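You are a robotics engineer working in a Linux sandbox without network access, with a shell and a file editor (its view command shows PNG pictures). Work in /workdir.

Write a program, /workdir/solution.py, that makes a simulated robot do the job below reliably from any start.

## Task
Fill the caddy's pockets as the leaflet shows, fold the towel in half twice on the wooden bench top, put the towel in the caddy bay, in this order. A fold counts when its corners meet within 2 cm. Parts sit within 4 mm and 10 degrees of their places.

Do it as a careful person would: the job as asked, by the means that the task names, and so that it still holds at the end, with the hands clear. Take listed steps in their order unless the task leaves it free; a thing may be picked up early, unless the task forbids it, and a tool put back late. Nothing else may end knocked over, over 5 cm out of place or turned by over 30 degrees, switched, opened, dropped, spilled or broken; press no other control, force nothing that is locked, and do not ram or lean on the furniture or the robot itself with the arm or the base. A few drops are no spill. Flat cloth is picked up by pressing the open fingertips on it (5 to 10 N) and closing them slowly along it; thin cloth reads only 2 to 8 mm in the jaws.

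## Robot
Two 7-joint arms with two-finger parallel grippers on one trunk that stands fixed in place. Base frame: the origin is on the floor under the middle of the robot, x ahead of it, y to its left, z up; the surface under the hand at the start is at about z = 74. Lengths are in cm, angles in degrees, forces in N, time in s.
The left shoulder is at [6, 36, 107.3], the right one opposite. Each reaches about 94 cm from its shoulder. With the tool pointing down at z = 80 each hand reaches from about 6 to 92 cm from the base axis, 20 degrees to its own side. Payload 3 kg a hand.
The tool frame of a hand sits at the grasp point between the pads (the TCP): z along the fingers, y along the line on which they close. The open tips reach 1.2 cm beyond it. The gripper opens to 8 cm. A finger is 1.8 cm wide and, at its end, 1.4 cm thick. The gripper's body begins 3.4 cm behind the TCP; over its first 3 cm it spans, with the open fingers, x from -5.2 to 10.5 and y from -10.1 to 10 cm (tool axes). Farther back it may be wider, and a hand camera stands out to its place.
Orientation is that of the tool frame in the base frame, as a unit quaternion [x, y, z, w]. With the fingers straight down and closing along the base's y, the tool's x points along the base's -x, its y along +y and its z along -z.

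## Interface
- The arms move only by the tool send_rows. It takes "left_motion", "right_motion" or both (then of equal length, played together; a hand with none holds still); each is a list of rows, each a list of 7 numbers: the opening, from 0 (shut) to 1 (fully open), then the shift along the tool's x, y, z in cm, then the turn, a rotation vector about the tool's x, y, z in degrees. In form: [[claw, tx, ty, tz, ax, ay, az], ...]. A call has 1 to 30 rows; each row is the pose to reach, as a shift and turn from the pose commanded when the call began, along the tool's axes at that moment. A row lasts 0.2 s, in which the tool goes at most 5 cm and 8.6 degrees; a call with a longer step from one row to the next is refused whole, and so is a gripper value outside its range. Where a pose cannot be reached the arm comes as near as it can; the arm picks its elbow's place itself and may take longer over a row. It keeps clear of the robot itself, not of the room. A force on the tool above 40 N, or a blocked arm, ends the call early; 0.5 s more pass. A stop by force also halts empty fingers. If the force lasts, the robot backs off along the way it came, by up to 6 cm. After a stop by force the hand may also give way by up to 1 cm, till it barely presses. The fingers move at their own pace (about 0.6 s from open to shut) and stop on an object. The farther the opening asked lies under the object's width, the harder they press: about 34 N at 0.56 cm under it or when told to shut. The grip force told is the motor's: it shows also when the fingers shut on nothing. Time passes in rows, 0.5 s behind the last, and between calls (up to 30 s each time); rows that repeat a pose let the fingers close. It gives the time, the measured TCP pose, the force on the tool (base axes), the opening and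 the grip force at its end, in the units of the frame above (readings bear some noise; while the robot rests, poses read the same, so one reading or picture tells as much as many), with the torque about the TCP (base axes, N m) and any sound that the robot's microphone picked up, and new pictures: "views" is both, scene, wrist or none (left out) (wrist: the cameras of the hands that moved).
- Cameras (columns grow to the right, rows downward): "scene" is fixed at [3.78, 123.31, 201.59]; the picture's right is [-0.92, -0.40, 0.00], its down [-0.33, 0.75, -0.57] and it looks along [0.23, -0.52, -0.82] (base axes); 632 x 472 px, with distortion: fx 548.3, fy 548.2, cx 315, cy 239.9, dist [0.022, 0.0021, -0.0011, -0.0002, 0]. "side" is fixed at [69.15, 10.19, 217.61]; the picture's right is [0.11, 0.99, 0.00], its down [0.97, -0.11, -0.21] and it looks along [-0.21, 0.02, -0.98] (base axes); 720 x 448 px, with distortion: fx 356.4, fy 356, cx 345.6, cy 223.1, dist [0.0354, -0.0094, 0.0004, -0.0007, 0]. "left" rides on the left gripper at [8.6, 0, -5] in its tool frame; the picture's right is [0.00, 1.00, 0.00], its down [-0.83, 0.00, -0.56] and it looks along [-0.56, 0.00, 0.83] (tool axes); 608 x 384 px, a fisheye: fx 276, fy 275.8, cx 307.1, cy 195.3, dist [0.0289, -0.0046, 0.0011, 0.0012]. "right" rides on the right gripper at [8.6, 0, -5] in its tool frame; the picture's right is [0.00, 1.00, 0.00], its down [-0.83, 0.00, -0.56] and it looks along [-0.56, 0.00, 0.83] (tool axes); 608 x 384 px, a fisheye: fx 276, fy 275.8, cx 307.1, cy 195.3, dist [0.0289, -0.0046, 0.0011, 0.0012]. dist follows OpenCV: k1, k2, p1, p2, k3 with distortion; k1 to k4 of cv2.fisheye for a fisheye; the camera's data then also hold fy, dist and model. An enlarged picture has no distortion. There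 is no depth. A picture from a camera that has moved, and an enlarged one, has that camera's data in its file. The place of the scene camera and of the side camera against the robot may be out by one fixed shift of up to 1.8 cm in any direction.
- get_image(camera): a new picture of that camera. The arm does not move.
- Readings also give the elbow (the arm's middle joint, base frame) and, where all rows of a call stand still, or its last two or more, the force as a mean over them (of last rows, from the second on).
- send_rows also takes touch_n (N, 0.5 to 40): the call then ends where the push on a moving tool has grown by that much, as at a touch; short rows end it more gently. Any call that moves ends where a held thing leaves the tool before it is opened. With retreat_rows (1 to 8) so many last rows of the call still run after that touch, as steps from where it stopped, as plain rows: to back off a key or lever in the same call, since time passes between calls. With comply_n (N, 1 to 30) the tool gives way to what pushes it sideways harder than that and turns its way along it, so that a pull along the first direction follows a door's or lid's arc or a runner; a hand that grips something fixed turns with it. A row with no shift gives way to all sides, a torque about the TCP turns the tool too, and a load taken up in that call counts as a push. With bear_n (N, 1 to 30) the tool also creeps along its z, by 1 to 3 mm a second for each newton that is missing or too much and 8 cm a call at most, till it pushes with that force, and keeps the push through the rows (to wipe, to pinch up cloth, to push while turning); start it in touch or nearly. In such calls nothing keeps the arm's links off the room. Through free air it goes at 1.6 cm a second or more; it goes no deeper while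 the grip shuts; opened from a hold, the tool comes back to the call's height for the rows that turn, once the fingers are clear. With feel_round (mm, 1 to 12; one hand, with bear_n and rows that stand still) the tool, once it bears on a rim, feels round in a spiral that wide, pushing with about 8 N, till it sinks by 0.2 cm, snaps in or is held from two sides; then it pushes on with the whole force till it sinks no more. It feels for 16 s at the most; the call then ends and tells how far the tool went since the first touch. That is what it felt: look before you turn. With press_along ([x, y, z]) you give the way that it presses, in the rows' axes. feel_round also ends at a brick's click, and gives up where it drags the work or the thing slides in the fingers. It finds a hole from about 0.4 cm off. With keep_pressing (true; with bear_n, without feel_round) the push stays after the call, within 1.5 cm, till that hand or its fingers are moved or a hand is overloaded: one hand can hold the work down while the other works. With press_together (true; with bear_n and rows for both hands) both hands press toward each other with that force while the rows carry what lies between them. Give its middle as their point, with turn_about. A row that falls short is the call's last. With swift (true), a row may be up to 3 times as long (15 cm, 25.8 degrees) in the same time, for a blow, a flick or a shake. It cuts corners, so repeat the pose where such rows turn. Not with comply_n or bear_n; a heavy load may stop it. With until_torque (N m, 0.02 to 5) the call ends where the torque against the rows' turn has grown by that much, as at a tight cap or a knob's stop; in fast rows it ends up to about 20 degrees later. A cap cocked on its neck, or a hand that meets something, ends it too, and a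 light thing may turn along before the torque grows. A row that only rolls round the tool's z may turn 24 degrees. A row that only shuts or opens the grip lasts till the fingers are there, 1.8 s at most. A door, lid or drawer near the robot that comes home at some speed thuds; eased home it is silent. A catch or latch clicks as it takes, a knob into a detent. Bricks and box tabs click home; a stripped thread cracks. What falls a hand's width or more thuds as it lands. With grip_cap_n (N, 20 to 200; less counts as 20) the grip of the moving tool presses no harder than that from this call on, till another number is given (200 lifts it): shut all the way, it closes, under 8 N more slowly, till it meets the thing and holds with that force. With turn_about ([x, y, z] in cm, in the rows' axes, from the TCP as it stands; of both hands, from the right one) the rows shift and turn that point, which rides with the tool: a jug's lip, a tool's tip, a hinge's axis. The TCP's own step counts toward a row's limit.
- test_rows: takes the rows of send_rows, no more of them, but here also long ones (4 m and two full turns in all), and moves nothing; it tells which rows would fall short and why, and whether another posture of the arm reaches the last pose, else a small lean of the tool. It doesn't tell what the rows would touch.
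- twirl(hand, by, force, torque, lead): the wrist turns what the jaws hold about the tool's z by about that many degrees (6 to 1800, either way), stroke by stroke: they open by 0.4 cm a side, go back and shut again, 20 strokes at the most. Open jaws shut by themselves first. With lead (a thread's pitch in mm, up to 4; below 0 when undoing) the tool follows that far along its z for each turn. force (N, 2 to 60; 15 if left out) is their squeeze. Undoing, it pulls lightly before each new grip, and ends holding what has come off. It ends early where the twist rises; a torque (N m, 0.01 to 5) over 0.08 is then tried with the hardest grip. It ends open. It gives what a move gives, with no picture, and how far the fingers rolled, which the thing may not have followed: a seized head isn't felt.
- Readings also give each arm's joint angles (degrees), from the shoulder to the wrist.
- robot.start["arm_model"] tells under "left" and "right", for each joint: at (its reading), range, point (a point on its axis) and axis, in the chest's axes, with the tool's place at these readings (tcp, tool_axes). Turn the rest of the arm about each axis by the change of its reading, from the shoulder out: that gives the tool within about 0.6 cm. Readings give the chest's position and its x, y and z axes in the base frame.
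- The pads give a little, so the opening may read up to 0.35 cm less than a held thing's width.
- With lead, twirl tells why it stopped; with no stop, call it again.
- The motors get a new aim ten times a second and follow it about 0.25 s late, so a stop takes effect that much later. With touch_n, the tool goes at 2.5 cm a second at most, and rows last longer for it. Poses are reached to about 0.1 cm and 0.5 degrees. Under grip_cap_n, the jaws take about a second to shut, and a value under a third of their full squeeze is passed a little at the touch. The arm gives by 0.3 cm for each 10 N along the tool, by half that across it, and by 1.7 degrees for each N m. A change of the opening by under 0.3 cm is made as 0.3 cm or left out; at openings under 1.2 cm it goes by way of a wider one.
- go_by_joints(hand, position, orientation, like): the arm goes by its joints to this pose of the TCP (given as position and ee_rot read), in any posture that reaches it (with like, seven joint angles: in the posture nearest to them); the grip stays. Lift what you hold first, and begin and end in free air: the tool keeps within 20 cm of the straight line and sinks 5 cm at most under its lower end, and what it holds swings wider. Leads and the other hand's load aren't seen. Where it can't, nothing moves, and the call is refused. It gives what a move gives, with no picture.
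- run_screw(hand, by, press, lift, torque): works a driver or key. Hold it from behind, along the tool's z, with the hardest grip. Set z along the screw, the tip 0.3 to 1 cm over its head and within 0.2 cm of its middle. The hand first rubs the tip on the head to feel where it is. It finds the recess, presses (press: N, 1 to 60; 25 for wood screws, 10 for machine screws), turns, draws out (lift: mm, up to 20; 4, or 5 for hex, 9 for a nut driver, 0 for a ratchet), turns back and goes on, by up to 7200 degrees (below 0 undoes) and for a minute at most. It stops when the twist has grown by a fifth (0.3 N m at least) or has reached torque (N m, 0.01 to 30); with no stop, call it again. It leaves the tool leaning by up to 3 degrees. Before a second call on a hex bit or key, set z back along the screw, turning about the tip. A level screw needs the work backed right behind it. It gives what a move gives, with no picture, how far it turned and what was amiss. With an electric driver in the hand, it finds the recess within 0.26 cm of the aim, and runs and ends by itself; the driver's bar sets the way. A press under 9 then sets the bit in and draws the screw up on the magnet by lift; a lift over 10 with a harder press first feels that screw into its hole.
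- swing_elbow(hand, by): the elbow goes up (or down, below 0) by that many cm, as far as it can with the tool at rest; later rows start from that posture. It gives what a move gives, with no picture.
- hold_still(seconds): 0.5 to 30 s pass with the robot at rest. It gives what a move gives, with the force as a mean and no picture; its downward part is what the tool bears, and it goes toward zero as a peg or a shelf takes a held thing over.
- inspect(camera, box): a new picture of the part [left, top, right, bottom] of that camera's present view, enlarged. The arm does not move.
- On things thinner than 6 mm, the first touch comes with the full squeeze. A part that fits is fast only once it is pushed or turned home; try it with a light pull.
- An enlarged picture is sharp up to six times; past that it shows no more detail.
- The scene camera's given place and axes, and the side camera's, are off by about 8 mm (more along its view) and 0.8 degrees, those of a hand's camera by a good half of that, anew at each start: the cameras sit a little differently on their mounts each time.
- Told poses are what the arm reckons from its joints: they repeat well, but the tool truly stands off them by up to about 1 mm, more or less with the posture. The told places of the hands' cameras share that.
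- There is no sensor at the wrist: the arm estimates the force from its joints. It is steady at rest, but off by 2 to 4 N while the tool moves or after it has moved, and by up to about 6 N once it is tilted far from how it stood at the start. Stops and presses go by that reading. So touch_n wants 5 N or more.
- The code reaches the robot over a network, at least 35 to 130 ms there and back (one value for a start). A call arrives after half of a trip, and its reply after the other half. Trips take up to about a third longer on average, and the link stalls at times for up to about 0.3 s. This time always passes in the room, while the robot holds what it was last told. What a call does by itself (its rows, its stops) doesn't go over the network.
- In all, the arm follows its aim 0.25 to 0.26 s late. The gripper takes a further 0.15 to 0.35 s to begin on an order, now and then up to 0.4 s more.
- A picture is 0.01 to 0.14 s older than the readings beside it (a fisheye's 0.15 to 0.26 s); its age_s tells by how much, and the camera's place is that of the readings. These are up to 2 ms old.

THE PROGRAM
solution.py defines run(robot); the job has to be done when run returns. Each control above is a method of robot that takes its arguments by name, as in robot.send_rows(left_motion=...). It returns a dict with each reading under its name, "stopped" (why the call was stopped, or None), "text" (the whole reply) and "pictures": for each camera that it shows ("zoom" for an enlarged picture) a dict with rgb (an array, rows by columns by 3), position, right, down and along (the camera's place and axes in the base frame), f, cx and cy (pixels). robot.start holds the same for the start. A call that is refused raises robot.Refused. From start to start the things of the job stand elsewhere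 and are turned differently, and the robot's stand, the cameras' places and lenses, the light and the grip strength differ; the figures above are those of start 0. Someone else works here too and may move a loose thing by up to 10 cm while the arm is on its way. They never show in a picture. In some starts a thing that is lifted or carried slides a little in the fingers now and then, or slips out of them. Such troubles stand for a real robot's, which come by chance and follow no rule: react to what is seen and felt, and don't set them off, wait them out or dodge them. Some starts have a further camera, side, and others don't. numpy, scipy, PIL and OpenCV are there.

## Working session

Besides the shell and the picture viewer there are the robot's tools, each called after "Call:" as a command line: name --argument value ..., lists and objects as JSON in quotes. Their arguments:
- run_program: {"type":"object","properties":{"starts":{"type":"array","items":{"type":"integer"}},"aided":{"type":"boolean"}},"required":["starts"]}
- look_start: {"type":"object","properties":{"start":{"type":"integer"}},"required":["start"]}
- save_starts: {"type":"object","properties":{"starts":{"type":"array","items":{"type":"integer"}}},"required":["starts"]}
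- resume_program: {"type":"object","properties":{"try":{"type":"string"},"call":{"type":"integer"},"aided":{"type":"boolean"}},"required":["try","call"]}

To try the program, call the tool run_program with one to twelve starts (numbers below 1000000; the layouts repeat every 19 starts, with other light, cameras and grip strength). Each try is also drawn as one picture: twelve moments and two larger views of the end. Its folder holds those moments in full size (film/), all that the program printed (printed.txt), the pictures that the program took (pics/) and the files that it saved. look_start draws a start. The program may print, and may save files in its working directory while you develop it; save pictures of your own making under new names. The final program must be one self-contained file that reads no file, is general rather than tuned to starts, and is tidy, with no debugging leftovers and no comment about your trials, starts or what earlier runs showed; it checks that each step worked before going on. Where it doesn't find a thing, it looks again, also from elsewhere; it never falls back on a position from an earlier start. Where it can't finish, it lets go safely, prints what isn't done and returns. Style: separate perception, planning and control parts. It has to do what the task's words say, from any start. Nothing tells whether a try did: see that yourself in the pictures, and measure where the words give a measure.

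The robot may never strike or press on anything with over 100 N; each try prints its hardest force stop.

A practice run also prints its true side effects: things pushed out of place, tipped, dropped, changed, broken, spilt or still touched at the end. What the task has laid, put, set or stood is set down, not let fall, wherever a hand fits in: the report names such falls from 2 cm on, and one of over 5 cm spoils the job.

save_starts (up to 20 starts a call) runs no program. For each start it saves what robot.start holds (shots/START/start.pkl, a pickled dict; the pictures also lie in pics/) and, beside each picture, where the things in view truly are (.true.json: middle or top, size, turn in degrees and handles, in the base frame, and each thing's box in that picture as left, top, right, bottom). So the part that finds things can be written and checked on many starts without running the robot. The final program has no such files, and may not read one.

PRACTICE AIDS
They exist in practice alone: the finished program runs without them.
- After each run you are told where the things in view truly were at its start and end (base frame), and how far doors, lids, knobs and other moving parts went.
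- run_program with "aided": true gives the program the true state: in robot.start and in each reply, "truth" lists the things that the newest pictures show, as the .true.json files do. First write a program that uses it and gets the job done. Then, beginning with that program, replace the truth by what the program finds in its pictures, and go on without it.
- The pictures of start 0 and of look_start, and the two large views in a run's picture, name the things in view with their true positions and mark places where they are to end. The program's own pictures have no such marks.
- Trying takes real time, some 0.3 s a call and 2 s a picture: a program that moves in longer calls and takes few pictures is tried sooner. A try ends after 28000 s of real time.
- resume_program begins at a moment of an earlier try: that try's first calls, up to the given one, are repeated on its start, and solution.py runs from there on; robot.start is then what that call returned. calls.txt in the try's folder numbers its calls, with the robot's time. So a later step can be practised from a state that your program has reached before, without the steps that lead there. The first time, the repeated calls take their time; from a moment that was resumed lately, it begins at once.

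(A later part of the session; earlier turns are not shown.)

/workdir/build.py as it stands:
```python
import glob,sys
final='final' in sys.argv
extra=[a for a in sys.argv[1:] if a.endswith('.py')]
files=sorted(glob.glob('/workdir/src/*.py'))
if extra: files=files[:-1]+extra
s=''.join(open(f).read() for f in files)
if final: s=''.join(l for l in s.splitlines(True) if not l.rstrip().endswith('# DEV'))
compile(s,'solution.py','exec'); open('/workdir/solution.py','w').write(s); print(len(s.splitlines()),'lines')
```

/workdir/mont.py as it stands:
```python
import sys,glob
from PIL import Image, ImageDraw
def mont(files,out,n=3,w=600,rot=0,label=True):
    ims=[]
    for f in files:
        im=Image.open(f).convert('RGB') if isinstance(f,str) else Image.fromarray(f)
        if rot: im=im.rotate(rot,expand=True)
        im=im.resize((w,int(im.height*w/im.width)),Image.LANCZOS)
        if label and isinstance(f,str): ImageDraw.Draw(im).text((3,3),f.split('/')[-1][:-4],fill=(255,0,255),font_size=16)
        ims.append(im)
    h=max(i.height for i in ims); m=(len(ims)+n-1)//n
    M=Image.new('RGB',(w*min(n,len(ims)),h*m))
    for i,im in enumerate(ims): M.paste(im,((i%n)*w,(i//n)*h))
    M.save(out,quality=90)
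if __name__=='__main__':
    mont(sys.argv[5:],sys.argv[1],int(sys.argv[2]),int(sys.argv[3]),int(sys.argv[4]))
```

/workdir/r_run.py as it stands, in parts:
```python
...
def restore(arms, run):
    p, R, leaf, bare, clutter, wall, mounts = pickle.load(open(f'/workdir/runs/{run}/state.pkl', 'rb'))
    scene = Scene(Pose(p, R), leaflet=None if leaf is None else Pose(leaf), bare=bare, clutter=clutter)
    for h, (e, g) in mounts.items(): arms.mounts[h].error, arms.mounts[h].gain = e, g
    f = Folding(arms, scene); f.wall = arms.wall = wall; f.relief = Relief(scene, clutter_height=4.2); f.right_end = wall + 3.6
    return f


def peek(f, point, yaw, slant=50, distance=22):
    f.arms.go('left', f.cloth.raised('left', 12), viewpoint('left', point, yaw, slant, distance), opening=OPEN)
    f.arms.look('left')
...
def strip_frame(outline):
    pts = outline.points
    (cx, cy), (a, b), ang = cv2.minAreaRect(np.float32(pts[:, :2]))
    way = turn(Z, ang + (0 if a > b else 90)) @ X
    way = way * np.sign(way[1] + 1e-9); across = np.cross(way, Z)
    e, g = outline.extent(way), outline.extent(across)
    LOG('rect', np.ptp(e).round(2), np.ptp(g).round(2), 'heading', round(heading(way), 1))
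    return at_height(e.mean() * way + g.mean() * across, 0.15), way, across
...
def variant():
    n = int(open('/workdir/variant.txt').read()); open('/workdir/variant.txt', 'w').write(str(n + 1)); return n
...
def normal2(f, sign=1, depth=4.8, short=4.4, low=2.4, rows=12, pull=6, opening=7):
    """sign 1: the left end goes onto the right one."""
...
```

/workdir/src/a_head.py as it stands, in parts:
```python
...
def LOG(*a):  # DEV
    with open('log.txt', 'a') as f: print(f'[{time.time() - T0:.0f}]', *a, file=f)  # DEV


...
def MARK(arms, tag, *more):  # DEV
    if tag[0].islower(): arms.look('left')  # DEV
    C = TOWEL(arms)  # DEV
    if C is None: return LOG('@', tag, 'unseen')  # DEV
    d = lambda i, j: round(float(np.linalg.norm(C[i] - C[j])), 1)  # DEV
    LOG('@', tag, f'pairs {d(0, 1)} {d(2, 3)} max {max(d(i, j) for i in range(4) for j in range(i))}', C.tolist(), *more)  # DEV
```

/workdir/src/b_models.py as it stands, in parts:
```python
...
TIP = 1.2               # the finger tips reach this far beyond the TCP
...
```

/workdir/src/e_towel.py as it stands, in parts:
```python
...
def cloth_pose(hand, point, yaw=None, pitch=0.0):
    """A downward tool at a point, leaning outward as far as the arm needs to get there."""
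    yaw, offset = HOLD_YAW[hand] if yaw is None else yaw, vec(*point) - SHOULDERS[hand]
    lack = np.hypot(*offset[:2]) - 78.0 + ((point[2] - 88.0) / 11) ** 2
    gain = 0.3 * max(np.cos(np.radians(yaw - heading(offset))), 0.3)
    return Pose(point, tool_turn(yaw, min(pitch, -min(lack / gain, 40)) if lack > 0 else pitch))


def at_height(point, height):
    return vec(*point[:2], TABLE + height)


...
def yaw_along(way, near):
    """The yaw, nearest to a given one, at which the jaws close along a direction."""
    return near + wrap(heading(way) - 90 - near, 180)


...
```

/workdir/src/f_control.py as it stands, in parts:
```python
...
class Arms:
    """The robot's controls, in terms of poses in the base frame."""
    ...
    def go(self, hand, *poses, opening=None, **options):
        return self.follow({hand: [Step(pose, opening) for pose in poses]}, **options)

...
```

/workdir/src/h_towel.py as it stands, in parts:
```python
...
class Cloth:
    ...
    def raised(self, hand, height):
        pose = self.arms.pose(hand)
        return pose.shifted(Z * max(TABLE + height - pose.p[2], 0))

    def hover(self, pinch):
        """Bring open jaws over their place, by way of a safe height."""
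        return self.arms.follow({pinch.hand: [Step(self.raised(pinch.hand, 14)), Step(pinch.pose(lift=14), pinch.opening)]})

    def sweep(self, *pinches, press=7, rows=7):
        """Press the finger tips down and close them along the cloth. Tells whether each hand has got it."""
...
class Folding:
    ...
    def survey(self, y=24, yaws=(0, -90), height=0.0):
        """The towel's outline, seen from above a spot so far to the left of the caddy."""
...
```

```bash
cd /workdir; cat r_t1.py r_d1.py r_x.py; cat src/f_control.py
```

```text
def quick_scene(arms):
    k = Kitting(arms); arms.go('left', PARKING['left'])
    first, caddy = k.sight_caddy(); middle = caddy((0, -20, 2))
    views = [first] + [k.view_from(middle + offset, *angles) for offset, *angles in (((0, 0, 0), -60, 40, 32), ((0, -2, 0), 90, 48, 32), ((11, -1, 0), 130, 15, 27))]
    scene = Scene(calibrate(views, caddy)); scene.leaflet = find_leaflet(views, scene.caddy)
    f = Folding(arms, scene); f.prepare(); arms.wall = f.wall
    pickle.dump((scene.caddy.p, scene.caddy.R, scene.leaflet and scene.leaflet.p, scene.bare, scene.clutter, f.wall, {h: (m.error, m.gain) for h, m in arms.mounts.items()}), open('state.pkl', 'wb'))
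    return f
def restore(arms, run):
    p, R, leaf, bare, clutter, wall, mounts = pickle.load(open(f'/workdir/runs/{run}/state.pkl', 'rb'))
    scene = Scene(Pose(p, R), leaflet=None if leaf is None else Pose(leaf), bare=bare, clutter=clutter)
    for h, (e, g) in mounts.items(): arms.mounts[h].error, arms.mounts[h].gain = e, g
    f = Folding(arms, scene); f.wall = arms.wall = wall; f.relief = Relief(scene, clutter_height=4.2); f.right_end = wall + 3.6
    return f


def peek(f, point, yaw, slant=50, distance=22):
    f.arms.go('left', f.cloth.raised('left', 12), viewpoint('left', point, yaw, slant, distance), opening=OPEN)
    f.arms.look('left')
def drape1(f, edge, opening=5.6, mid=13.3, run=15.5, low=2.2, inset=1.6):
    arms, cloth = f.arms, f.cloth
    P = {h: ridge_pinch(h, (edge.left - inset * edge.along if h == 'left' else edge.right + inset * edge.along) + mid * edge.inward, -edge.inward, HOLD_YAW[h], opening) for h in HANDS}
    LOG('fits', [p.fits(f.relief) for p in P.values()])
    for p in P.values(): cloth.hover(p)
    if not cloth.sweep(*P.values()): return False
    span = np.linalg.norm(arms.pose('left').p - arms.pose('right').p)
    hang = 14 - opening / 2 + 1.2
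    y = f.wall + 4.3
    cloth.lead({h: cloth.raised(h, 8) for h in HANDS}, abreast(44, y, 20, span), abreast(28, y, 20, span), speed=3)
    MARK(arms, 'hang 1', arms.pose('left').p, arms.pose('right').p)
    cloth.lead(abreast(27.5, y, 7, span), abreast(32, y, 3.5, span), abreast(47, y, 3.0, span), abreast(50, y, low, span), speed=2)
    MARK(arms, 'held 1', arms.pose('left').p, arms.pose('right').p)
    cloth.sweeper = {h: -s for h, s in cloth.sweeper.items()}; cloth.release(*HANDS, opening=4.0)
    arms.go('right', cloth.raised('right', 16), f.aside('right'))
    return True
def strip_frame(outline):
    pts = outline.points
    (cx, cy), (a, b), ang = cv2.minAreaRect(np.float32(pts[:, :2]))
    way = turn(Z, ang + (0 if a > b else 90)) @ X
    way = way * np.sign(way[1] + 1e-9); across = np.cross(way, Z)
    e, g = outline.extent(way), outline.extent(across)
    LOG('rect', np.ptp(e).round(2), np.ptp(g).round(2), 'heading', round(heading(way), 1))
    return at_height(e.mean() * way + g.mean() * across, 0.15), way, across
def drape2(f, opening=5.6, shift=0.0, rows=10, press=7, low=2.2, pitch=0, up=4.5, down=2.2, wide=4.5, deep=0.3):
    arms, cloth = f.arms, f.cloth
    o = f.survey(yaws=(0,), height=0.15); MARK(arms, 'FOLD1')
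    c, way, across = strip_frame(o)
    p = ridge_pinch('left', c + shift * across, -way, 0, opening)
    if not (cloth.hover(p) and cloth.sweep(p, rows=rows, press=press)): return False
    arms.go('left', p.pose(1, up), p.pose(1, down), speed=1.0)
    q = ridge_pinch('left', c, -way, 0, wide)
    arms.follow({'left': [Step(opening=wide, rows=2), Step(rows=2), Step(q.pose(1, down)), Step(q.pose(1, deep))]}, speed=1.5)
    MARK(arms, 'open')
    arms.follow({'left': [Step(opening=0.0, rows=5), Step()]}); shift = 0
    at = lambda y, h, pitch=0: cloth_pose('left', (44 + shift, f.wall + y, TABLE + h), 0, pitch)
    arms.go('left', cloth.raised('left', 8), speed=1.5); MARK(arms, 'lift 2', arms.width('left'))
    arms.go('left', cloth.raised('left', 16), at(32, 25, pitch), at(44, 24, pitch), speed=2)
    MARK(arms, 'hang 2', arms.pose('left').p, arms.width('left'))
    arms.go('left', at(42, 21, pitch), at(26, 16, pitch), at(13, 5), at(8, low), speed=2)
    cloth.release('left', opening=5.0)
    o = f.survey(18, yaws=(0,), height=0.4); MARK(arms, 'FOLD2')
    c, way, across = strip_frame(o)
    return o
def variant():
    n = int(open('/workdir/variant.txt').read()); open('/workdir/variant.txt', 'w').write(str(n + 1)); return n
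def carry(f, depth=4.8, margin=1.4, step=0.3, style='wall', sym=False, rows=14):
    arms, cloth, caddy = f.arms, f.cloth, f.scene.caddy
    o = f.survey(18, yaws=(0,), height=0.6); c, way, across = strip_frame(o)
    spine = c - way * np.ptp(o.extent(way)) / 2
    p = Pinch('left', spine, -way, yaw_along(way, 0), depth=depth, margin=margin, step=step)
    if sym: p = ridge_pinch('left', spine + depth * way, -way, 0, 8)
    if not (cloth.hover(p) and cloth.sweep(p, rows=rows)): return False
    MARK(arms, 'pinched', arms.pose('left').p)
    at = lambda x, y, h, yaw=90, pitch=0: Pose(caddy((x, y, h)), tool_turn(yaw, pitch))
    start = arms.pose('left')
    if style == 'curve':
        path = [Pose(at_height(start.p - 2 * way, 3.0), start.R)] + [at(*a) for a in ((-7.5, 19, 5.0, 0), (-7.0, 11, 5.0, 3), (-5.0, 5, 4.6, 15, 5), (0, 2.5, 4.2, 45, 12), (8.5, 3, 3.6, 72, 12))]
    else:
        arms.go('left', Pose(at_height(start.p + 3 * way, 14), start.R), Pose(at_height(start.p + 8 * way, 25), start.R), speed=2)
        MARK(arms, 'hang 3', arms.pose('left').p)
        arms.go('left', at(-18 if style == 'wall' else -13, 4, 26, 90), speed=2.5, spin=5)
        path = [at(-17, 4, 22, 90), at(-8, 4, 9, 90), at(3, 4, 5, 90), at(9.5, 4, 3.6, 90)] if style == 'wall' else [at(-13, 4, 22, 90), at(6, 4, 4.5, 90), at(9.5, 4, 3.6, 90)]
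    for pose in path:
        arms.go('left', pose, speed=1.5); MARK(arms, 'carry', pose.p)
    cloth.release('left', opening=3.0)
    f.survey(-9, yaws=(0,), height=1.0)
    MARK(arms, 'STOWED')
    peek(f, caddy((-6, 4, 1)), -20, 40, 22)
    return True
def normal2(f, sign=1, depth=4.8, short=4.4, low=2.4, rows=12, pull=6, opening=7):
    """sign 1: the left end goes onto the right one."""
    arms, cloth = f.arms, f.cloth
    o = f.survey(yaws=(0,), height=0.2); MARK(arms, 'FOLD1')
    c, way, across = strip_frame(o); way = way * sign; half = np.ptp(o.extent(way)) / 2 + 0.1
    p = Pinch('left', c + half * way, way, yaw_along(way, 0), depth=depth, margin=0.7, step=0.15)
    if not (cloth.hover(p) and cloth.sweep(p, rows=rows)): return False
    at = lambda s, h: cloth_pose('left', at_height(c + s * way, h), p.yaw)
    arms.go('left', at(half - 4.8, 7), at(half - 4.8 + pull, 7), speed=2)
    crease = pull + 1.2
    arms.go('left', *[at(crease + 14.5 * np.cos(a), 1.4 + 14.5 * np.sin(a)) for a in np.radians((40, 65, 90))], speed=2)
    o = f.see('left', 0.1); MARK(arms, 'top')
    ends = sorted(o.corners, key=lambda k: k.tip @ way)[:2]
    target = np.mean([k.tip for k in ends], 0); LOG('target', target, ends)
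    arms.go('left', *[cloth_pose('left', q, p.yaw) for q in landing(target, way, 19.6, short, low)], speed=1.5)
    MARK(arms, 'held 2', arms.pose('left').p)
    cloth.sweeper['left'] *= -1
    cloth.release('left', opening=opening)
    o = f.survey(18, yaws=(0,), height=0.4); MARK(arms, 'FOLD2')
    c, way, across = strip_frame(o)
    peek(f, c - 5 * way * sign, 20 * sign, 55, 22)
    return o
def run(robot):
    arms = Arms(robot); f = restore(arms, '038_start0'); cloth = f.cloth
    try:
        v = [dict(shift=4), dict(shift=4, up=6, wide=6)][variant()]; LOG(v)
        drape2(f, **v)
    except Exception: LOG(__import__('traceback').format_exc())


# ======================================================================================
# Control: the arms and their cameras
# ======================================================================================

HANDS = ('left', 'right')


class Stuck(Exception):
    """A step of the job cannot be done."""


@dataclass
class Step:
    """A corner of a hand's path. What is left out stays as it is."""
    pose: Pose = None
    opening: float = None
    rows: int = 1           # at least so many rows are taken to get there


class Arms:
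    """The robot's controls, in terms of poses in the base frame."""

    def __init__(self, robot):
        self.robot, self.reply = robot, robot.start
        self.openings = {hand: min(self.width(hand), OPEN) for hand in HANDS}
        self.mounts = {hand: Mount() for hand in HANDS}
        self.reach = {}

    def pose(self, hand):
        return Pose(self.reply[f'{hand}_position'], Rotation.from_quat(self.reply[f'{hand}_ee_rot']).as_matrix())

    def width(self, hand):
        return self.reply[f'{hand}_width']

    def force(self, hand):
        return vec(*self.reply.get(f'{hand}_mean force', self.reply[f'{hand}_wrist_force']))

    def _rows(self, hand, poses, openings):
        start, spin, rows = self.pose(hand).inv(), np.zeros(3), []
        for pose, opening in zip(poses, openings):
            short_way = rotvec(start.R @ pose.R)
            spin = min((short_way, short_way - 360 * unit(short_way)), key=lambda way: np.linalg.norm(way - spin))
            rows.append([float(value) for value in (np.clip(opening / OPEN, 0, 1), *(start @ pose).p, *spin)])
        return rows

    def follow(self, paths, speed=4.5, spin=7.5, **options):
        """Lead one or both hands through their steps together. Tells whether they got to the end.

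        speed (cm) and spin (degrees) limit each row; the options are those of send_rows.
        """
        poses, openings = {h: [self.pose(h)] for h in paths}, {h: [self.openings[h]] for h in paths}
        for steps in zip(*paths.values()):
            ends = {h: step.pose or poses[h][-1] for h, step in zip(paths, steps)}
            count = int(np.ceil(max([step.rows for step in steps]
                                    + [np.linalg.norm(ends[h].p - poses[h][-1].p) / speed for h in paths]
                                    + [turn_between(h, poses[h][-1], ends[h]) / spin for h in paths])))
            for hand, step in zip(paths, steps):
                poses[hand] += steps_between(hand, poses[hand][-1], ends[hand], count)
                last = openings[hand][-1]
                openings[hand] += list(np.linspace(last, last if step.opening is None else step.opening, count + 1)[1:])
        total = len(next(iter(poses.values()))) - 1
        for rows in np.array_split(np.arange(1, total + 1), (total + 29) // 30):
            part = slice(rows[0], rows[-1] + 1)
            motions = {f'{h}_motion': self._rows(h, poses[h][part], openings[h][part]) for h in paths}
            try:
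                self.reply = self.robot.send_rows(**motions, **options)
            except self.robot.Refused:
                LOG('REFUSED', __import__('sys').exc_info()[1])  # DEV
                return False
            self.openings.update({h: openings[h][rows[-1]] for h in paths})
            gaps = [self.pose(h).gap(poses[h][rows[-1]]) for h in paths]
            if VERBOSE or self.reply['stopped']: LOG('  ', self.reply['time_s'], (self.reply['stopped'] or '')[:60], *[f'{h[0]} {self.pose(h).p} F{self.force(h)} w{self.width(h)}' for h in paths], np.round(gaps, 2).tolist())  # DEV
            if self.reply['stopped'] or any(gap[0] > (3.0 if 'bear_n' in options else 0.8) or gap[1] > 4 for gap in gaps):
                if not self.reply['stopped']: LOG('   SHORT', np.round(gaps, 2).tolist(), [poses[h][rows[-1]] for h in paths], self.reply['text'][:200].replace('\n', ' | '))  # DEV
                return False
        return True

    def go(self, hand, *poses, opening=None, **options):
        return self.follow({hand: [Step(pose, opening) for pose in poses]}, **options)

    def set_jaws(self, hand, opening):
        """Open or shut the jaws where the hand is, and return the width that they come to."""
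        self.follow({hand: [Step(opening=opening)]})
        return self.width(hand)

    def can_reach(self, hand, pose):
        """Does the arm get to a pose by way of a point above it?"""
        key = (hand, *(pose.p / 3).round(), *(pose.R.ravel() * 6).round())
        if key not in self.reach:
            start = self.pose(hand)
            above = Pose((*pose.p[:2], max(pose.p[2], TABLE + 14)), pose.R)
            poses = steps_between(hand, start, above, 2 + int(turn_between(hand, start, above) / 45)) + [pose]
            try:
                answer = self.robot.test_rows(**{f'{hand}_motion': self._rows(hand, poses, [OPEN] * len(poses))})
                self.reach[key] = 'every row is in reach' in answer['text']
            except self.robot.Refused:
                self.reach[key] = False
            if not self.reach[key]: LOG('   out of reach', pose, 'from', start, len(poses), answer['text'][:330].replace('\n', ' | '))  # DEV
        return self.reach[key]

    def _view(self, hand, picture):
        return View(picture, self.mounts[hand], self.pose(hand), self.width(hand))

    def look(self, hand):
        reply = self.robot.get_image(camera=hand)
        self.truth = reply.get('truth')  # DEV
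        return self._view(hand, reply['pictures'][hand])

    def look_closer(self, hand, view, points):
        """An enlarged picture of some points in the hand camera's present view."""
        uv, (rows, cols) = view.project(points), view.raw.shape[:2]
        middle, half = (uv.min(0) + uv.max(0)) / 2, max(np.ptp(uv, axis=0).max() / 2 + 15, 50)
        box = np.clip([*(middle - half), *(middle + half)], 0, [cols - 1, rows - 1] * 2)
        return self._view(hand, self.robot.inspect(camera=hand, box=[int(edge) for edge in box])['pictures']['zoom'])
```

```bash
cd /workdir; ls runs | tail -22; for r in 041 044 045 046 047; do echo == $r; cut -c1-260 runs/${r}_start0/log.txt | head -30; done; cat lg.py
```

```text
035_start14
035_start4
035_start9
036_start14
037_start1
038_start0
038_start1
038_start10
038_start14
038_start4
038_start9
039_start0
040_start0
041_start0
042_start0
043_start0
044_start0
045_start0
046_start0
047_start0
048_start0
049_start0
== 041
[14] #0 127.0 [[60.9, 27.0, 75.6], [35.0, 28.6, 74.2], [38.4, 67.8, 74.3], [58.5, 60.6, 74.2]] area 983 [(61.6,26.5 a90 s26/5), (64.0,53.9 a131 s27/3), (56.6,65.6 a127 s9/18), (38.8,67.3 a91 s18/38), (35.3,28.9 a87 s38/26)]
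[14] fits [True, True]
[36] sweep left [51.86 64.53] yaw -95 -> [51.88 64.6  75.44] w0.27 right [48.66 29.28] yaw 85 -> [48.7  29.37 75.45] w0.39
[50] @ hang 1 pairs 9.2 4.2 max 39.0 [[34.1, 26.6, 85.1], [26.1, 25.6, 80.6], [27.2, 64.6, 80.6], [31.1, 63.9, 82.1]] [28.09 62.97 93.85] [27.95 27.61 93.67]
[69] @ held 1 pairs 2.3 0.9 max 40.3 [[40.3, 24.7, 74.1], [38.1, 25.2, 74.2], [38.0, 64.9, 74.6], [38.0, 64.1, 74.1]] [49.92 63.08 76.16] [49.93 27.58 76.23]
[89] #1 162.8 [[40.4, 24.8, 74.1], [38.2, 25.3, 74.2], [38.1, 64.9, 74.6], [38.1, 64.2, 74.1]] area 505 [(38.4,25.9 a102 s38/5), (51.1,25.8 a88 s10/38), (51.3,64.2 a92 s38/13), (38.5,64.4 a93 s13/39)]
[89] @ FOLD1 pairs 2.3 0.9 max 40.2 [[40.4, 24.8, 74.1], [38.2, 25.3, 74.2], [38.1, 64.9, 74.6], [38.1, 64.2, 74.1]]
[89] rect 38.77 13.41 heading 89.9
[109] sweep left [44.46 45.02] yaw -0 -> [44.45 45.07 75.44] w0.25
[127] @ hang 2 pairs 4.2 4.6 max 5.1 [[44.4, 61.0, 77.7], [42.1, 57.6, 78.7], [39.6, 62.0, 78.2], [43.8, 60.7, 77.0]] [44.07 61.23 97.85]
[149] @ held 2 pairs 4.6 6.9 max 6.9 [[44.9, 49.2, 74.7], [42.1, 45.6, 74.1], [39.0, 49.9, 74.5], [45.6, 48.1, 74.1]] [44.01 31.33 76.68]
[163] #2 193.2 [[45.0, 48.9, 74.6], [42.2, 45.4, 74.1], [38.9, 49.4, 74.4], [45.6, 47.7, 74.1]] area 287 [(36.8,30.1 a91 s19/13), (49.9,27.8 a81 s13/7), (54.5,43.1 a137 s14/3), (52.4,47.5 a136 s2/8), (39.3,49.0 a92 s5/19)]
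[163] @ FOLD2 pairs 4.5 6.9 max 6.9 [[45.0, 48.9, 74.6], [42.2, 45.4, 74.1], [38.9, 49.4, 74.4], [45.6, 47.7, 74.1]]
[163] rect 20.25 15.63 heading 80.9
[173] #3 200.3 [[45.0, 48.9, 74.6], [42.2, 45.4, 74.1], [38.9, 49.4, 74.4], [45.6, 47.7, 74.1]] area 286 [(37.1,30.1 a94 s18/13), (50.7,28.8 a76 s13/5), (54.8,42.6 a140 s9/3), (53.6,47.5 a133 s3/8), (39.1,48.7 a94 s5/19)]
[173] rect 19.78 16.13 heading 82.9
[194] sweep left [44.63 29.16] yaw -7 -> [45.21 33.88 75.55] w0.46
[196] @ pinched pairs 4.7 7.0 max 7.0 [[44.4, 48.8, 74.6], [41.6, 45.1, 74.1], [38.2, 49.2, 74.4], [45.0, 47.4, 74.1]] [45.21 33.88 75.55]
[217] @ hang 3 pairs 3.7 5.7 max 6.3 [[42.3, 42.4, 82.9], [41.1, 39.4, 84.6], [38.9, 45.0, 82.7], [42.7, 40.9, 81.7]] [46.24 41.8  98.81]
[245] @ carry pairs 3.6 6.4 max 7.1 [[34.3, 17.0, 80.2], [30.9, 17.4, 81.4], [36.8, 21.1, 80.2], [32.8, 16.3, 78.8]] [33.48 13.   96.  ]
[259] @ carry pairs 4.1 7.8 max 8.2 [[35.4, 18.5, 77.3], [31.4, 18.3, 76.6], [38.7, 21.5, 74.7], [35.7, 14.6, 76.8]] [42.48 13.02 83.  ]
[274] @ carry pairs 2.3 6.8 max 6.8 [[42.3, 19.6, 74.7], [41.0, 18.9, 76.4], [42.9, 21.8, 74.7], [41.0, 15.3, 75.1]] [53.48 13.06 79.  ]
[285] @ carry pairs 2.4 6.8 max 6.8 [[48.4, 19.6, 74.7], [47.2, 18.9, 76.6], [48.7, 22.0, 74.7], [46.8, 15.5, 75.0]] [59.98 13.07 77.6 ]
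[304] #4 231.9 [[48.2, 19.6, 74.7], [46.9, 18.8, 76.5], [48.7, 22.0, 74.7], [46.8, 15.4, 74.9]] area 268 [(45.6,8.2 a117 s10/4), (49.5,21.7 a131 s15/5)]
[304] @ STOWED pairs 2.4 6.9 max 6.9 [[48.2, 19.6, 74.7], [46.9, 18.8, 76.5], [48.7, 22.0, 74.7], [46.8, 15.4, 74.9]]
== 044
[4] #0 160.4 [[40.4, 24.8, 74.1], [38.2, 25.3, 74.2], [38.1, 64.9, 74.6], [38.1, 64.2, 74.1]] area 528 [(38.3,25.9 a103 s38/5), (51.6,25.9 a93 s11/39), (51.4,64.3 a93 s39/13), (38.4,64.6 a92 s13/39)]
[4] @ FOLD1 pairs 2.3 0.9 max 40.2 [[40.4, 24.8, 74.1], [38.2, 25.3, 74.2], [38.1, 64.9, 74.6], [38.1, 64.2, 74.1]]
[4] rect 39.03 13.76 heading 90.3
[30] sweep left [44.51 64.7 ] yaw 0 -> [44.55 60.05 75.47] w0.34
[57] #1 174.4 [[40.9, 31.4, 74.1], [38.7, 31.9, 74.2], [39.1, 53.9, 90.6], [47.3, 54.4, 82.1]] area 434 [(38.9,32.4 a104 s19/5), (52.9,31.8 a86 s11/14), (61.0,57.8 a107 s9/9), (52.0,59.9 a118 s9/5), (38.6,50.9 a128 s3/19)]
[60] @ top pairs 2.3 11.9 max 28.0 [[40.9, 31.4, 74.1], [38.7, 31.9, 74.2], [39.1, 54.0, 90.6], [47.4, 54.4, 82.1]]
[60] target [45.85 32.09 74.15] [(52.9,31.8 a86 s11/14), (38.9,32.4 a104 s19/5)]
[79] @ held 2 pairs 2.3 10.5 max 13.9 [[40.9, 31.4, 74.1], [38.7, 31.9, 74.2], [39.9, 35.6, 76.9], [46.7, 43.3, 74.7]] [45.87 36.5  76.41]
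[91] #2 183.5 [[40.9, 31.3, 74.1], [38.6, 31.9, 74.2], [40.7, 31.0, 75.2], [47.3, 43.1, 74.8]] area 271 [(38.6,32.8 a119 s14/2), (51.5,32.3 a113 s11/8), (52.0,51.1 a96 s14/13), (39.3,50.6 a96 s12/4)]
[91] @ FOLD2 pairs 2.4 13.8 max 14.2 [[40.9, 31.3, 74.1], [38.6, 31.9, 74.2], [40.7, 31.0, 75.2], [47.3, 43.1, 74.8]]
[91] rect 19.43 14.77 heading 91.6
== 045
[1] {'opening': 5.6, 'shift': 3.5}
[4] #0 160.4 [[40.4, 24.8, 74.1], [38.2, 25.3, 74.2], [38.1, 64.9, 74.6], [38.1, 64.2, 74.1]] area 530 [(38.3,25.9 a102 s39/6), (51.6,25.9 a93 s12/39), (51.4,64.5 a92 s39/13), (38.4,64.6 a93 s13/39)]
[4] @ FOLD1 pairs 2.3 0.9 max 40.2 [[40.4, 24.8, 74.1], [38.2, 25.3, 74.2], [38.1, 64.9, 74.6], [38.1, 64.2, 74.1]]
[4] rect 39.18 13.76 heading 90.2
[51] sweep left [48.14 45.03] yaw 0 -> [48.19 45.01 75.48] w0.22
[60] @ lift 2 pairs 2.5 0.5 max 34.7 [[41.5, 27.3, 74.1], [39.3, 28.4, 74.2], [39.6, 61.9, 74.6], [39.7, 61.8, 74.1]] 0.22
[80] @ hang 2 pairs 7.6 6.4 max 8.1 [[47.2, 65.7, 74.6], [40.2, 65.2, 77.5], [39.8, 67.0, 77.7], [45.9, 65.7, 76.1]] [47.59 67.41 98.06] 0.22
[119] #1 191.8 [[48.0, 53.1, 74.9], [39.2, 49.5, 74.1], [39.7, 50.6, 75.1], [48.9, 50.7, 74.2]] area 291 [(36.9,31.6 a90 s18/13), (49.8,30.3 a97 s13/4), (55.7,47.8 a92 s8/9), (48.3,52.7 a101 s9/4), (39.6,50.4 a95 s5/19)]
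[119] @ FOLD2 pairs 9.5 9.2 max 9.8 [[48.0, 53.1, 74.9], [39.2, 49.5, 74.1], [39.7, 50.6, 75.1], [48.9, 50.7, 74.2]]
[119] rect 21.66 15.86 heading 81.3
== 046
[1] {'opening': 8, 'shift': 3.5}
[4] #0 160.4 [[40.4, 24.8, 74.1], [38.2, 25.3, 74.2], [38.1, 64.9, 74.6], [38.1, 64.2, 74.1]] area 530 [(38.3,25.9 a102 s39/6), (51.6,25.9 a93 s12/39), (51.4,64.5 a92 s39/13), (38.4,64.6 a93 s13/39)]
[4] @ FOLD1 pairs 2.3 0.9 max 40.2 [[40.4, 24.8, 74.1], [38.2, 25.3, 74.2], [38.1, 64.9, 74.6], [38.1, 64.2, 74.1]]
[4] rect 39.18 13.76 heading 90.2
[65] sweep left [48.14 45.03] yaw 0 -> [48.23 45.1  75.45] w0.36
[77] @ lift 2 pairs 2.8 0.9 max 31.1 [[41.5, 28.7, 74.1], [39.2, 30.2, 74.3], [39.3, 59.7, 74.6], [39.3, 58.9, 74.1]] 0.36
[104] @ hang 2 pairs 5.3 2.7 max 6.1 [[45.4, 66.2, 76.4], [41.3, 64.0, 79.0], [40.0, 67.3, 79.1], [42.4, 66.0, 79.4]] [47.54 67.25 98.06] 0.36
[148] #1 196.3 [[45.3, 50.6, 74.9], [38.8, 45.9, 74.1], [38.9, 48.5, 74.8], [39.4, 48.1, 74.1]] area 272 [(38.1,30.2 a107 s18/11), (49.8,28.5 a91 s11/12), (53.9,46.7 a102 s18/9), (46.3,49.9 a130 s9/3), (39.0,48.1 a98 s4/17)]
[148] @ FOLD2 pairs 8.1 0.9 max 8.1 [[45.3, 50.6, 74.9], [38.8, 45.9, 74.1], [38.9, 48.5, 74.8], [39.4, 48.1, 74.1]]
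[148] rect 20.82 14.76 heading 78.1
== 047
[1] {'opening': 6.0, 'shift': 0, 'rows': 20}
[4] #0 160.4 [[40.4, 24.8, 74.1], [38.2, 25.3, 74.2], [38.1, 64.9, 74.6], [38.1, 64.2, 74.1]] area 530 [(38.3,25.9 a102 s39/6), (51.6,25.9 a93 s12/39), (51.5,64.5 a91 s39/13), (38.4,64.6 a93 s13/39)]
[4] @ FOLD1 pairs 2.3 0.9 max 40.2 [[40.4, 24.8, 74.1], [38.2, 25.3, 74.2], [38.1, 64.9, 74.6], [38.1, 64.2, 74.1]]
[4] rect 39.18 13.76 heading 90.2
[55] sweep left [44.65 45.01] yaw 0 -> [44.69 44.99 75.48] w0.32
[66] @ lift 2 pairs 2.5 0.8 max 32.3 [[42.5, 29.1, 74.1], [40.2, 30.0, 74.2], [38.9, 61.2, 74.6], [38.9, 60.6, 74.1]] 0.31
[88] @ hang 2 pairs 3.4 5.4 max 5.4 [[44.9, 66.9, 77.7], [42.2, 65.1, 78.6], [39.7, 68.0, 77.9], [44.9, 66.9, 77.0]] [44.04 67.46 97.87] 0.31
[128] #1 192.9 [[44.4, 49.3, 74.1], [40.7, 48.0, 74.1], [38.1, 49.4, 74.3], [45.6, 50.9, 74.1]] area 299 [(36.9,30.0 a90 s19/12), (49.6,28.1 a86 s12/17), (54.3,47.5 a104 s3/9), (46.1,50.2 a143 s9/2), (38.4,49.0 a92 s7/19)]
[128] @ FOLD2 pairs 3.9 7.7 max 7.7 [[44.4, 49.3, 74.1], [40.7, 48.0, 74.1], [38.1, 49.4, 74.3], [45.6, 50.9, 74.1]]
[128] rect 20.8 16.39 heading 81.5
import sys,re
run=sys.argv[1]; mode=sys.argv[2]
for s in sys.argv[3:]:
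    print('==',s)
    for l in open(f'runs/{run}_start{s}/log.txt'):
        l=re.sub(r'^\[\d+\] ','',l.rstrip()).replace('np.float64','').replace(', ',',')
        if l.startswith('#'):
            if mode=='a': print(l[:260])
            else: print(l.split()[0],end=' ')
        elif mode=='m' and not re.match(r'@|SPREAD|STUCK|Trace|  |no |REF',l): continue
        elif l.startswith('sweep'): print(re.sub(r'-> \[.*?\] ','',l))
        else: print(l[:230])
```

```bash
cd /workdir; python - <<'E'
s=open('r_d1.py').read()
s=s.replace("def normal2(f, sign=1, depth=4.8, short=4.4, low=2.4, rows=12, pull=6, opening=7):","def normal2(f, sign=1, depth=4.8, short=4.4, low=2.4, rows=12, pull=6, opening=7, step=0.15, margin=0.7):")
s=s.replace("depth=depth, margin=0.7, step=0.15)\n    if not (cloth.hover(p) and cloth.sweep(p, rows=rows)): return False\n    at = lambda s, h","depth=depth, margin=margin, step=step)\n    if not (cloth.hover(p) and cloth.sweep(p, rows=rows)): return False\n    at = lambda s, h")
open('r_d1.py','w').write(s)
E
cat > r_x.py <<'E'
def run(robot):
    arms = Arms(robot); f = restore(arms, '038_start0'); cloth = f.cloth
    try:
        v = [dict(depth=5.8, step=0.3, margin=1.0), dict(depth=5.2, step=0.45, margin=1.0)][variant()]; LOG(v)
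        normal2(f, pull=3, **v)
    except Exception: LOG(__import__('traceback').format_exc())
E
echo 0 > variant.txt; cat r_t1.py r_d1.py r_x.py > r_run.py; python build.py r_run.py
```

```text
2326 lines
```

Call:
resume_program --try "041_start0" --call 77 --aided true

```text
start 0: the program ran to its end; ended at 187 s after 17 calls; force stops 0; side effects: none; picture: runs/050_start0/film.png
truly, at the start (base frame, cm): spare servo middle [42.7, -13.2, 77.2], turned -90.0 degrees; grease pot middle [53.1, -10.1, 77.6], turned -118.0 degrees; fuse case middle [38.1, -13.2, 77.3], turned -90.0 degrees; spare motor middle [47.7, -13.2, 78.5], turned -90.0 degrees; purple cell middle [62.9, -11.0, 78.6], turned -90.0 degrees; purple cell middle [62.9, -15.4, 78.6], turned -90.0 degrees; battery pack middle [54.4, -23.1, 75.0], turned -175.0 degrees; towel middle [50.5, 39.5, 76.1], its own corners [[55.9, 37.6, 74.1], [53.2, 50.4, 75.6], [51.2, 48.2, 74.1], [39.9, 30.4, 74.1]], 25% lying open; wooden bench top top [67.5, 37.0, 74.0], turned 90.0 degrees; caddy bay top [50.5, 13.0, 74.6], turned -90.0 degrees; processor module middle [57.1, -52.8, 76.4], turned -90.0 degrees; cube relay middle [62.7, -57.3, 76.9], turned -90.0 degrees; cube relay middle [62.7, -51.1, 76.9], turned -90.0 degrees; module board middle [65.5, -57.3, 75.0], turned -90.0 degrees; driver module middle [68.3, -57.3, 76.6], turned -90.0 degrees; driver module middle [68.3, -51.3, 76.6], turned -90.0 degrees
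truly, at the end (base frame, cm): spare servo middle [42.7, -13.2, 77.2], turned -90.0 degrees; grease pot middle [53.1, -10.1, 77.6], turned -118.0 degrees; fuse case middle [38.1, -13.2, 77.3], turned -90.0 degrees; spare motor middle [47.7, -13.2, 78.5], turned -90.0 degrees; purple cell middle [62.9, -11.0, 78.6], turned -90.0 degrees; purple cell middle [62.9, -15.4, 78.6], turned -90.0 degrees; battery pack middle [54.4, -23.1, 75.0], turned -175.0 degrees; towel middle [44.9, 37.0, 74.6], its own corners [[39.6, 27.9, 74.1], [37.4, 28.6, 74.2], [38.4, 26.4, 74.1], [38.7, 29.3, 76.5]], 27% lying open; wooden bench top top [67.5, 37.0, 74.0], turned 90.0 degrees; caddy bay top [50.5, 13.0, 74.6], turned -90.0 degrees; pit caddy middle [50.5, 9.0, 75.5], turned -90.0 degrees; spares board middle [50.5, -13.2, 75.2], turned -90.0 degrees; pit kit leaflet middle [80.0, 23.4, 87.3], turned -94.0 degrees; processor module middle [57.1, -52.8, 76.4], turned -90.0 degrees
```

Call:
resume_program --try "041_start0" --call 77 --aided true

```text
start 0: the program ran to its end; ended at 187 s after 17 calls; force stops 0; side effects: none; picture: runs/051_start0/film.png
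truly, at the start (base frame, cm): spare servo middle [42.7, -13.2, 77.2], turned -90.0 degrees; grease pot middle [53.1, -10.1, 77.6], turned -118.0 degrees; fuse case middle [38.1, -13.2, 77.3], turned -90.0 degrees; spare motor middle [47.7, -13.2, 78.5], turned -90.0 degrees; purple cell middle [62.9, -11.0, 78.6], turned -90.0 degrees; purple cell middle [62.9, -15.4, 78.6], turned -90.0 degrees; battery pack middle [54.4, -23.1, 75.0], turned -175.0 degrees; towel middle [50.5, 39.5, 76.1], its own corners [[55.9, 37.6, 74.1], [53.2, 50.4, 75.6], [51.2, 48.2, 74.1], [39.9, 30.4, 74.1]], 25% lying open; wooden bench top top [67.5, 37.0, 74.0], turned 90.0 degrees; caddy bay top [50.5, 13.0, 74.6], turned -90.0 degrees; processor module middle [57.1, -52.8, 76.4], turned -90.0 degrees; cube relay middle [62.7, -57.3, 76.9], turned -90.0 degrees; cube relay middle [62.7, -51.1, 76.9], turned -90.0 degrees; module board middle [65.5, -57.3, 75.0], turned -90.0 degrees; driver module middle [68.3, -57.3, 76.6], turned -90.0 degrees; driver module middle [68.3, -51.3, 76.6], turned -90.0 degrees
truly, at the end (base frame, cm): spare servo middle [42.7, -13.2, 77.2], turned -90.0 degrees; grease pot middle [53.1, -10.1, 77.6], turned -118.0 degrees; fuse case middle [38.1, -13.2, 77.3], turned -90.0 degrees; spare motor middle [47.7, -13.2, 78.5], turned -90.0 degrees; purple cell middle [62.9, -11.0, 78.6], turned -90.0 degrees; purple cell middle [62.9, -15.4, 78.6], turned -90.0 degrees; battery pack middle [54.4, -23.1, 75.0], turned -175.0 degrees; towel middle [44.8, 38.3, 74.6], its own corners [[40.1, 29.1, 74.1], [38.0, 29.6, 74.2], [39.0, 27.3, 74.9], [38.8, 30.3, 76.2]], 26% lying open; wooden bench top top [67.5, 37.0, 74.0], turned 90.0 degrees; caddy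 bay top [50.5, 13.0, 74.6], turned -90.0 degrees; pit caddy middle [50.5, 9.0, 75.5], turned -90.0 degrees; spares board middle [50.5, -13.2, 75.2], turned -90.0 degrees; pit kit leaflet middle [80.0, 23.4, 87.3], turned -94.0 degrees; processor module middle [57.1, -52.8, 76.4], turned -90.0 degrees
```

```bash
cd /workdir; for r in 050 051; do echo == $r; cut -c1-230 runs/${r}_start0/log.txt | grep -v '#'; ls runs/${r}_start0/pics | tr '\n' ' '; done
```

```text
== 050
[1] {'depth': 5.8, 'step': 0.3, 'margin': 1.0}
[4] @ FOLD1 pairs 2.3 0.9 max 40.2 [[40.4, 24.8, 74.1], [38.2, 25.3, 74.2], [38.1, 64.9, 74.6], [38.1, 64.2, 74.1]]
[4] rect 39.03 13.75 heading 90.3
[20] sweep left [44.51 64.7 ] yaw 0 -> [44.58 59.03 75.41] w0.5
[38] @ top pairs 2.3 2.0 max 29.4 [[40.1, 28.6, 74.1], [37.9, 29.2, 74.2], [41.7, 53.9, 89.0], [40.2, 53.0, 88.1]]
[38] target [44.97 29.35 74.15] [(51.8,29.1 a88 s13/19), (38.1,29.6 a105 s20/5)]
[55] @ held 2 pairs 2.3 1.1 max 8.2 [[40.0, 29.3, 74.1], [37.8, 29.8, 74.3], [40.4, 37.4, 75.6], [39.9, 36.8, 74.8]] [44.93 33.78 76.32]
[66] @ FOLD2 pairs 2.3 3.8 max 3.8 [[39.6, 27.9, 74.1], [37.4, 28.6, 74.2], [38.4, 26.4, 74.1], [38.7, 29.3, 76.5]]
[66] rect 20.23 13.95 heading 87.0
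102_left.json 102_left.png 104_left.json 104_left.png 112_left.json 112_left.png 113_left.json 113_left.png 115_left.json 115_left.png 119_left.json 119_left.png 121_left.json 121_left.png == 051
[1] {'depth': 5.2, 'step': 0.45, 'margin': 1.0}
[4] @ FOLD1 pairs 2.3 0.9 max 40.2 [[40.4, 24.8, 74.1], [38.2, 25.3, 74.2], [38.1, 64.9, 74.6], [38.1, 64.2, 74.1]]
[4] rect 39.03 13.75 heading 90.3
[29] sweep left [44.51 64.7 ] yaw 0 -> [44.47 59.59 75.43] w0.39
[56] @ top pairs 2.3 1.6 max 28.8 [[40.1, 28.8, 74.1], [37.9, 29.3, 74.2], [41.5, 53.3, 89.1], [40.3, 52.5, 88.5]]
[56] target [44.97 29.37 74.15] [(51.8,29.0 a85 s11/19), (38.1,29.7 a106 s20/5)]
[75] @ held 2 pairs 2.3 0.5 max 8.9 [[40.3, 29.2, 74.1], [38.1, 29.7, 74.2], [41.8, 37.7, 75.7], [42.0, 37.3, 75.4]] [44.87 33.7  76.42]
[86] @ FOLD2 pairs 2.2 3.3 max 3.3 [[40.1, 29.1, 74.1], [38.0, 29.6, 74.2], [39.0, 27.3, 74.9], [38.8, 30.3, 76.2]]
[86] rect 20.4 13.98 heading 90.7
102_left.json 102_left.png 104_left.json 104_left.png 112_left.json 112_left.png 113_left.json 113_left.png 115_left.json 115_left.png 119_left.json 119_left.png 121_left.json 121_left.png 
```

```bash
cd /workdir; python mont.py v/m.png 3 520 0 runs/050_start0/pics/112_left.png runs/050_start0/pics/115_left.png runs/050_start0/pics/121_left.png runs/051_start0/pics/112_left.png runs/051_start0/pics/115_left.png runs/051_start0/pics/121_left.png; ls runs/050_start0/film
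```

```text
00_159s.png
01_159s.png
02_169s.png
03_169s.png
04_169s.png
05_169s.png
06_178s.png
07_178s.png
08_178s.png
09_178s.png
10_187s.png
11_187s.png
```

View /workdir/v/m.png

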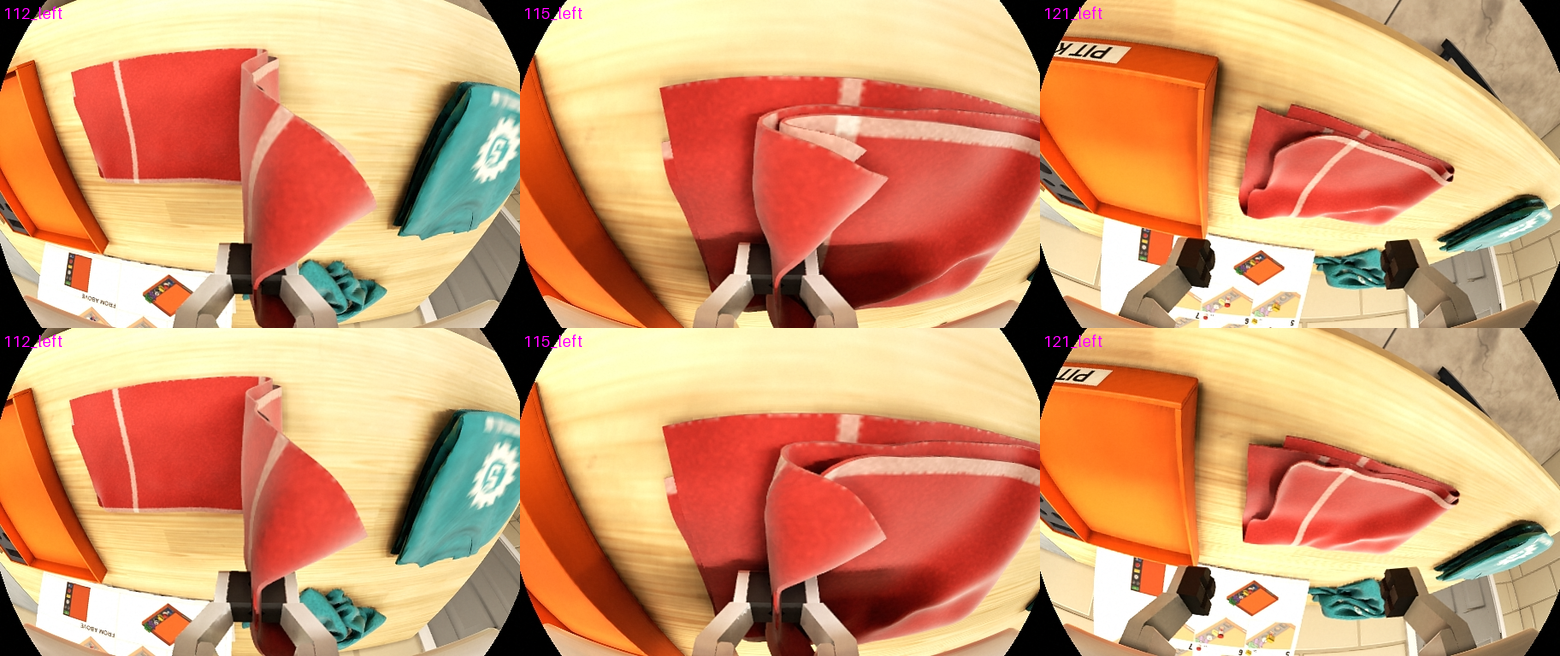

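```bash
cd /workdir; python - <<'E'
import cv2, numpy as np
ims=[]
for r in ('050','051'):
    a=cv2.imread(f'runs/{r}_start0/pics/121_left.png')[100:290,200:500]
    b=cv2.imread(f'runs/{r}_start0/pics/119_left.png')[100:290,150:450]
    ims.append(np.hstack([cv2.resize(x,None,fx=2.4,fy=2.4,interpolation=cv2.INTER_CUBIC) for x in (a,b)]))
cv2.imwrite('v/m.png',np.vstack(ims))
E
```

```text
(no output)
```

View /workdir/v/m.png

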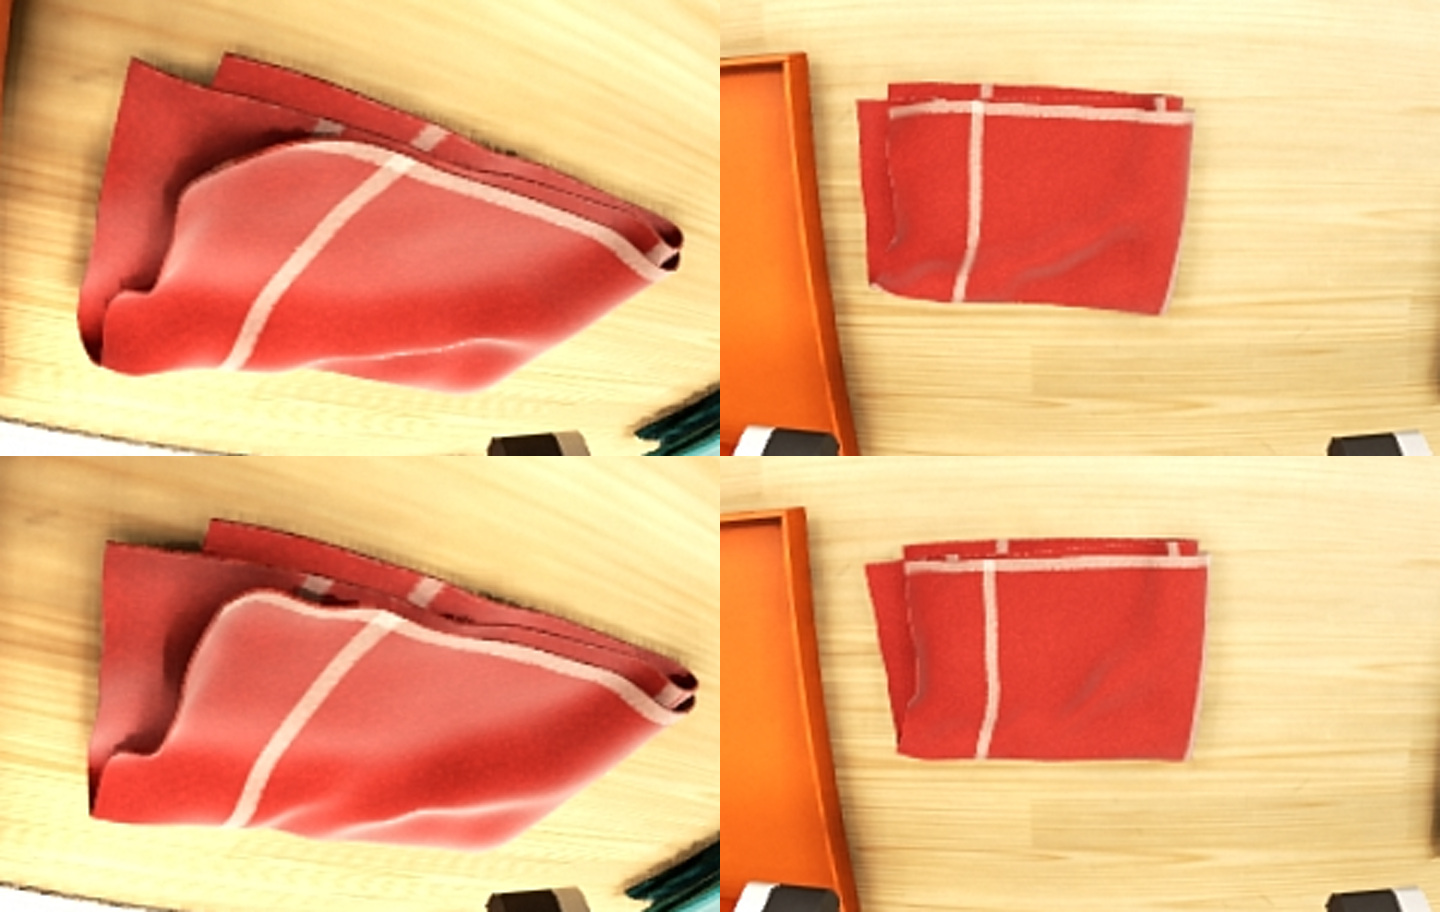

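```bash
cd /workdir; tail -8 runs/050_start0/calls.txt | cut -c1-120; cat >> r_d1.py <<'E'
def rake(f, start, way, length, height=0.9, opening=7.0, speed=1.5, hand='left', near=0):
    yaw = yaw_along(np.cross(way, Z), near)
    at = lambda s, h: cloth_pose(hand, at_height(start + s * way, TIP + h), yaw)
    f.arms.go(hand, f.cloth.raised(hand, 10), at(0, 9), at(0, 3), opening=opening)
    f.arms.go(hand, at(0.5, height), at(length, height), at(length + 1, 4), speed=speed)
E
cat > r_x.py <<'E'
def run(robot):
    arms = Arms(robot); f = restore(arms, '038_start0'); cloth = f.cloth
    try:
        o = f.survey(18, yaws=(0,), height=0.4); c, way, across = strip_frame(o)
        for h in (1.2, 0.8, 0.55):
            rake(f, c + 6 * way, -way, 16, height=h, near=-90); f.survey(18, yaws=(0,), height=0.4); MARK(arms, f'RAKED {h}')
        peek(f, c - 5 * way, 20, 55, 22)
    except Exception: LOG(__import__('traceback').format_exc())
E
cat r_t1.py r_d1.py r_x.py > r_run.py; python build.py r_run.py
```

```text
87 174.4 s get_image
88 178.3 s send_rows
89 178.4 s get_image
90 181.1 s send_rows
91 183.4 s send_rows
92 183.6 s get_image
93 186.3 s send_rows
94 186.5 s get_image
2333 lines
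```

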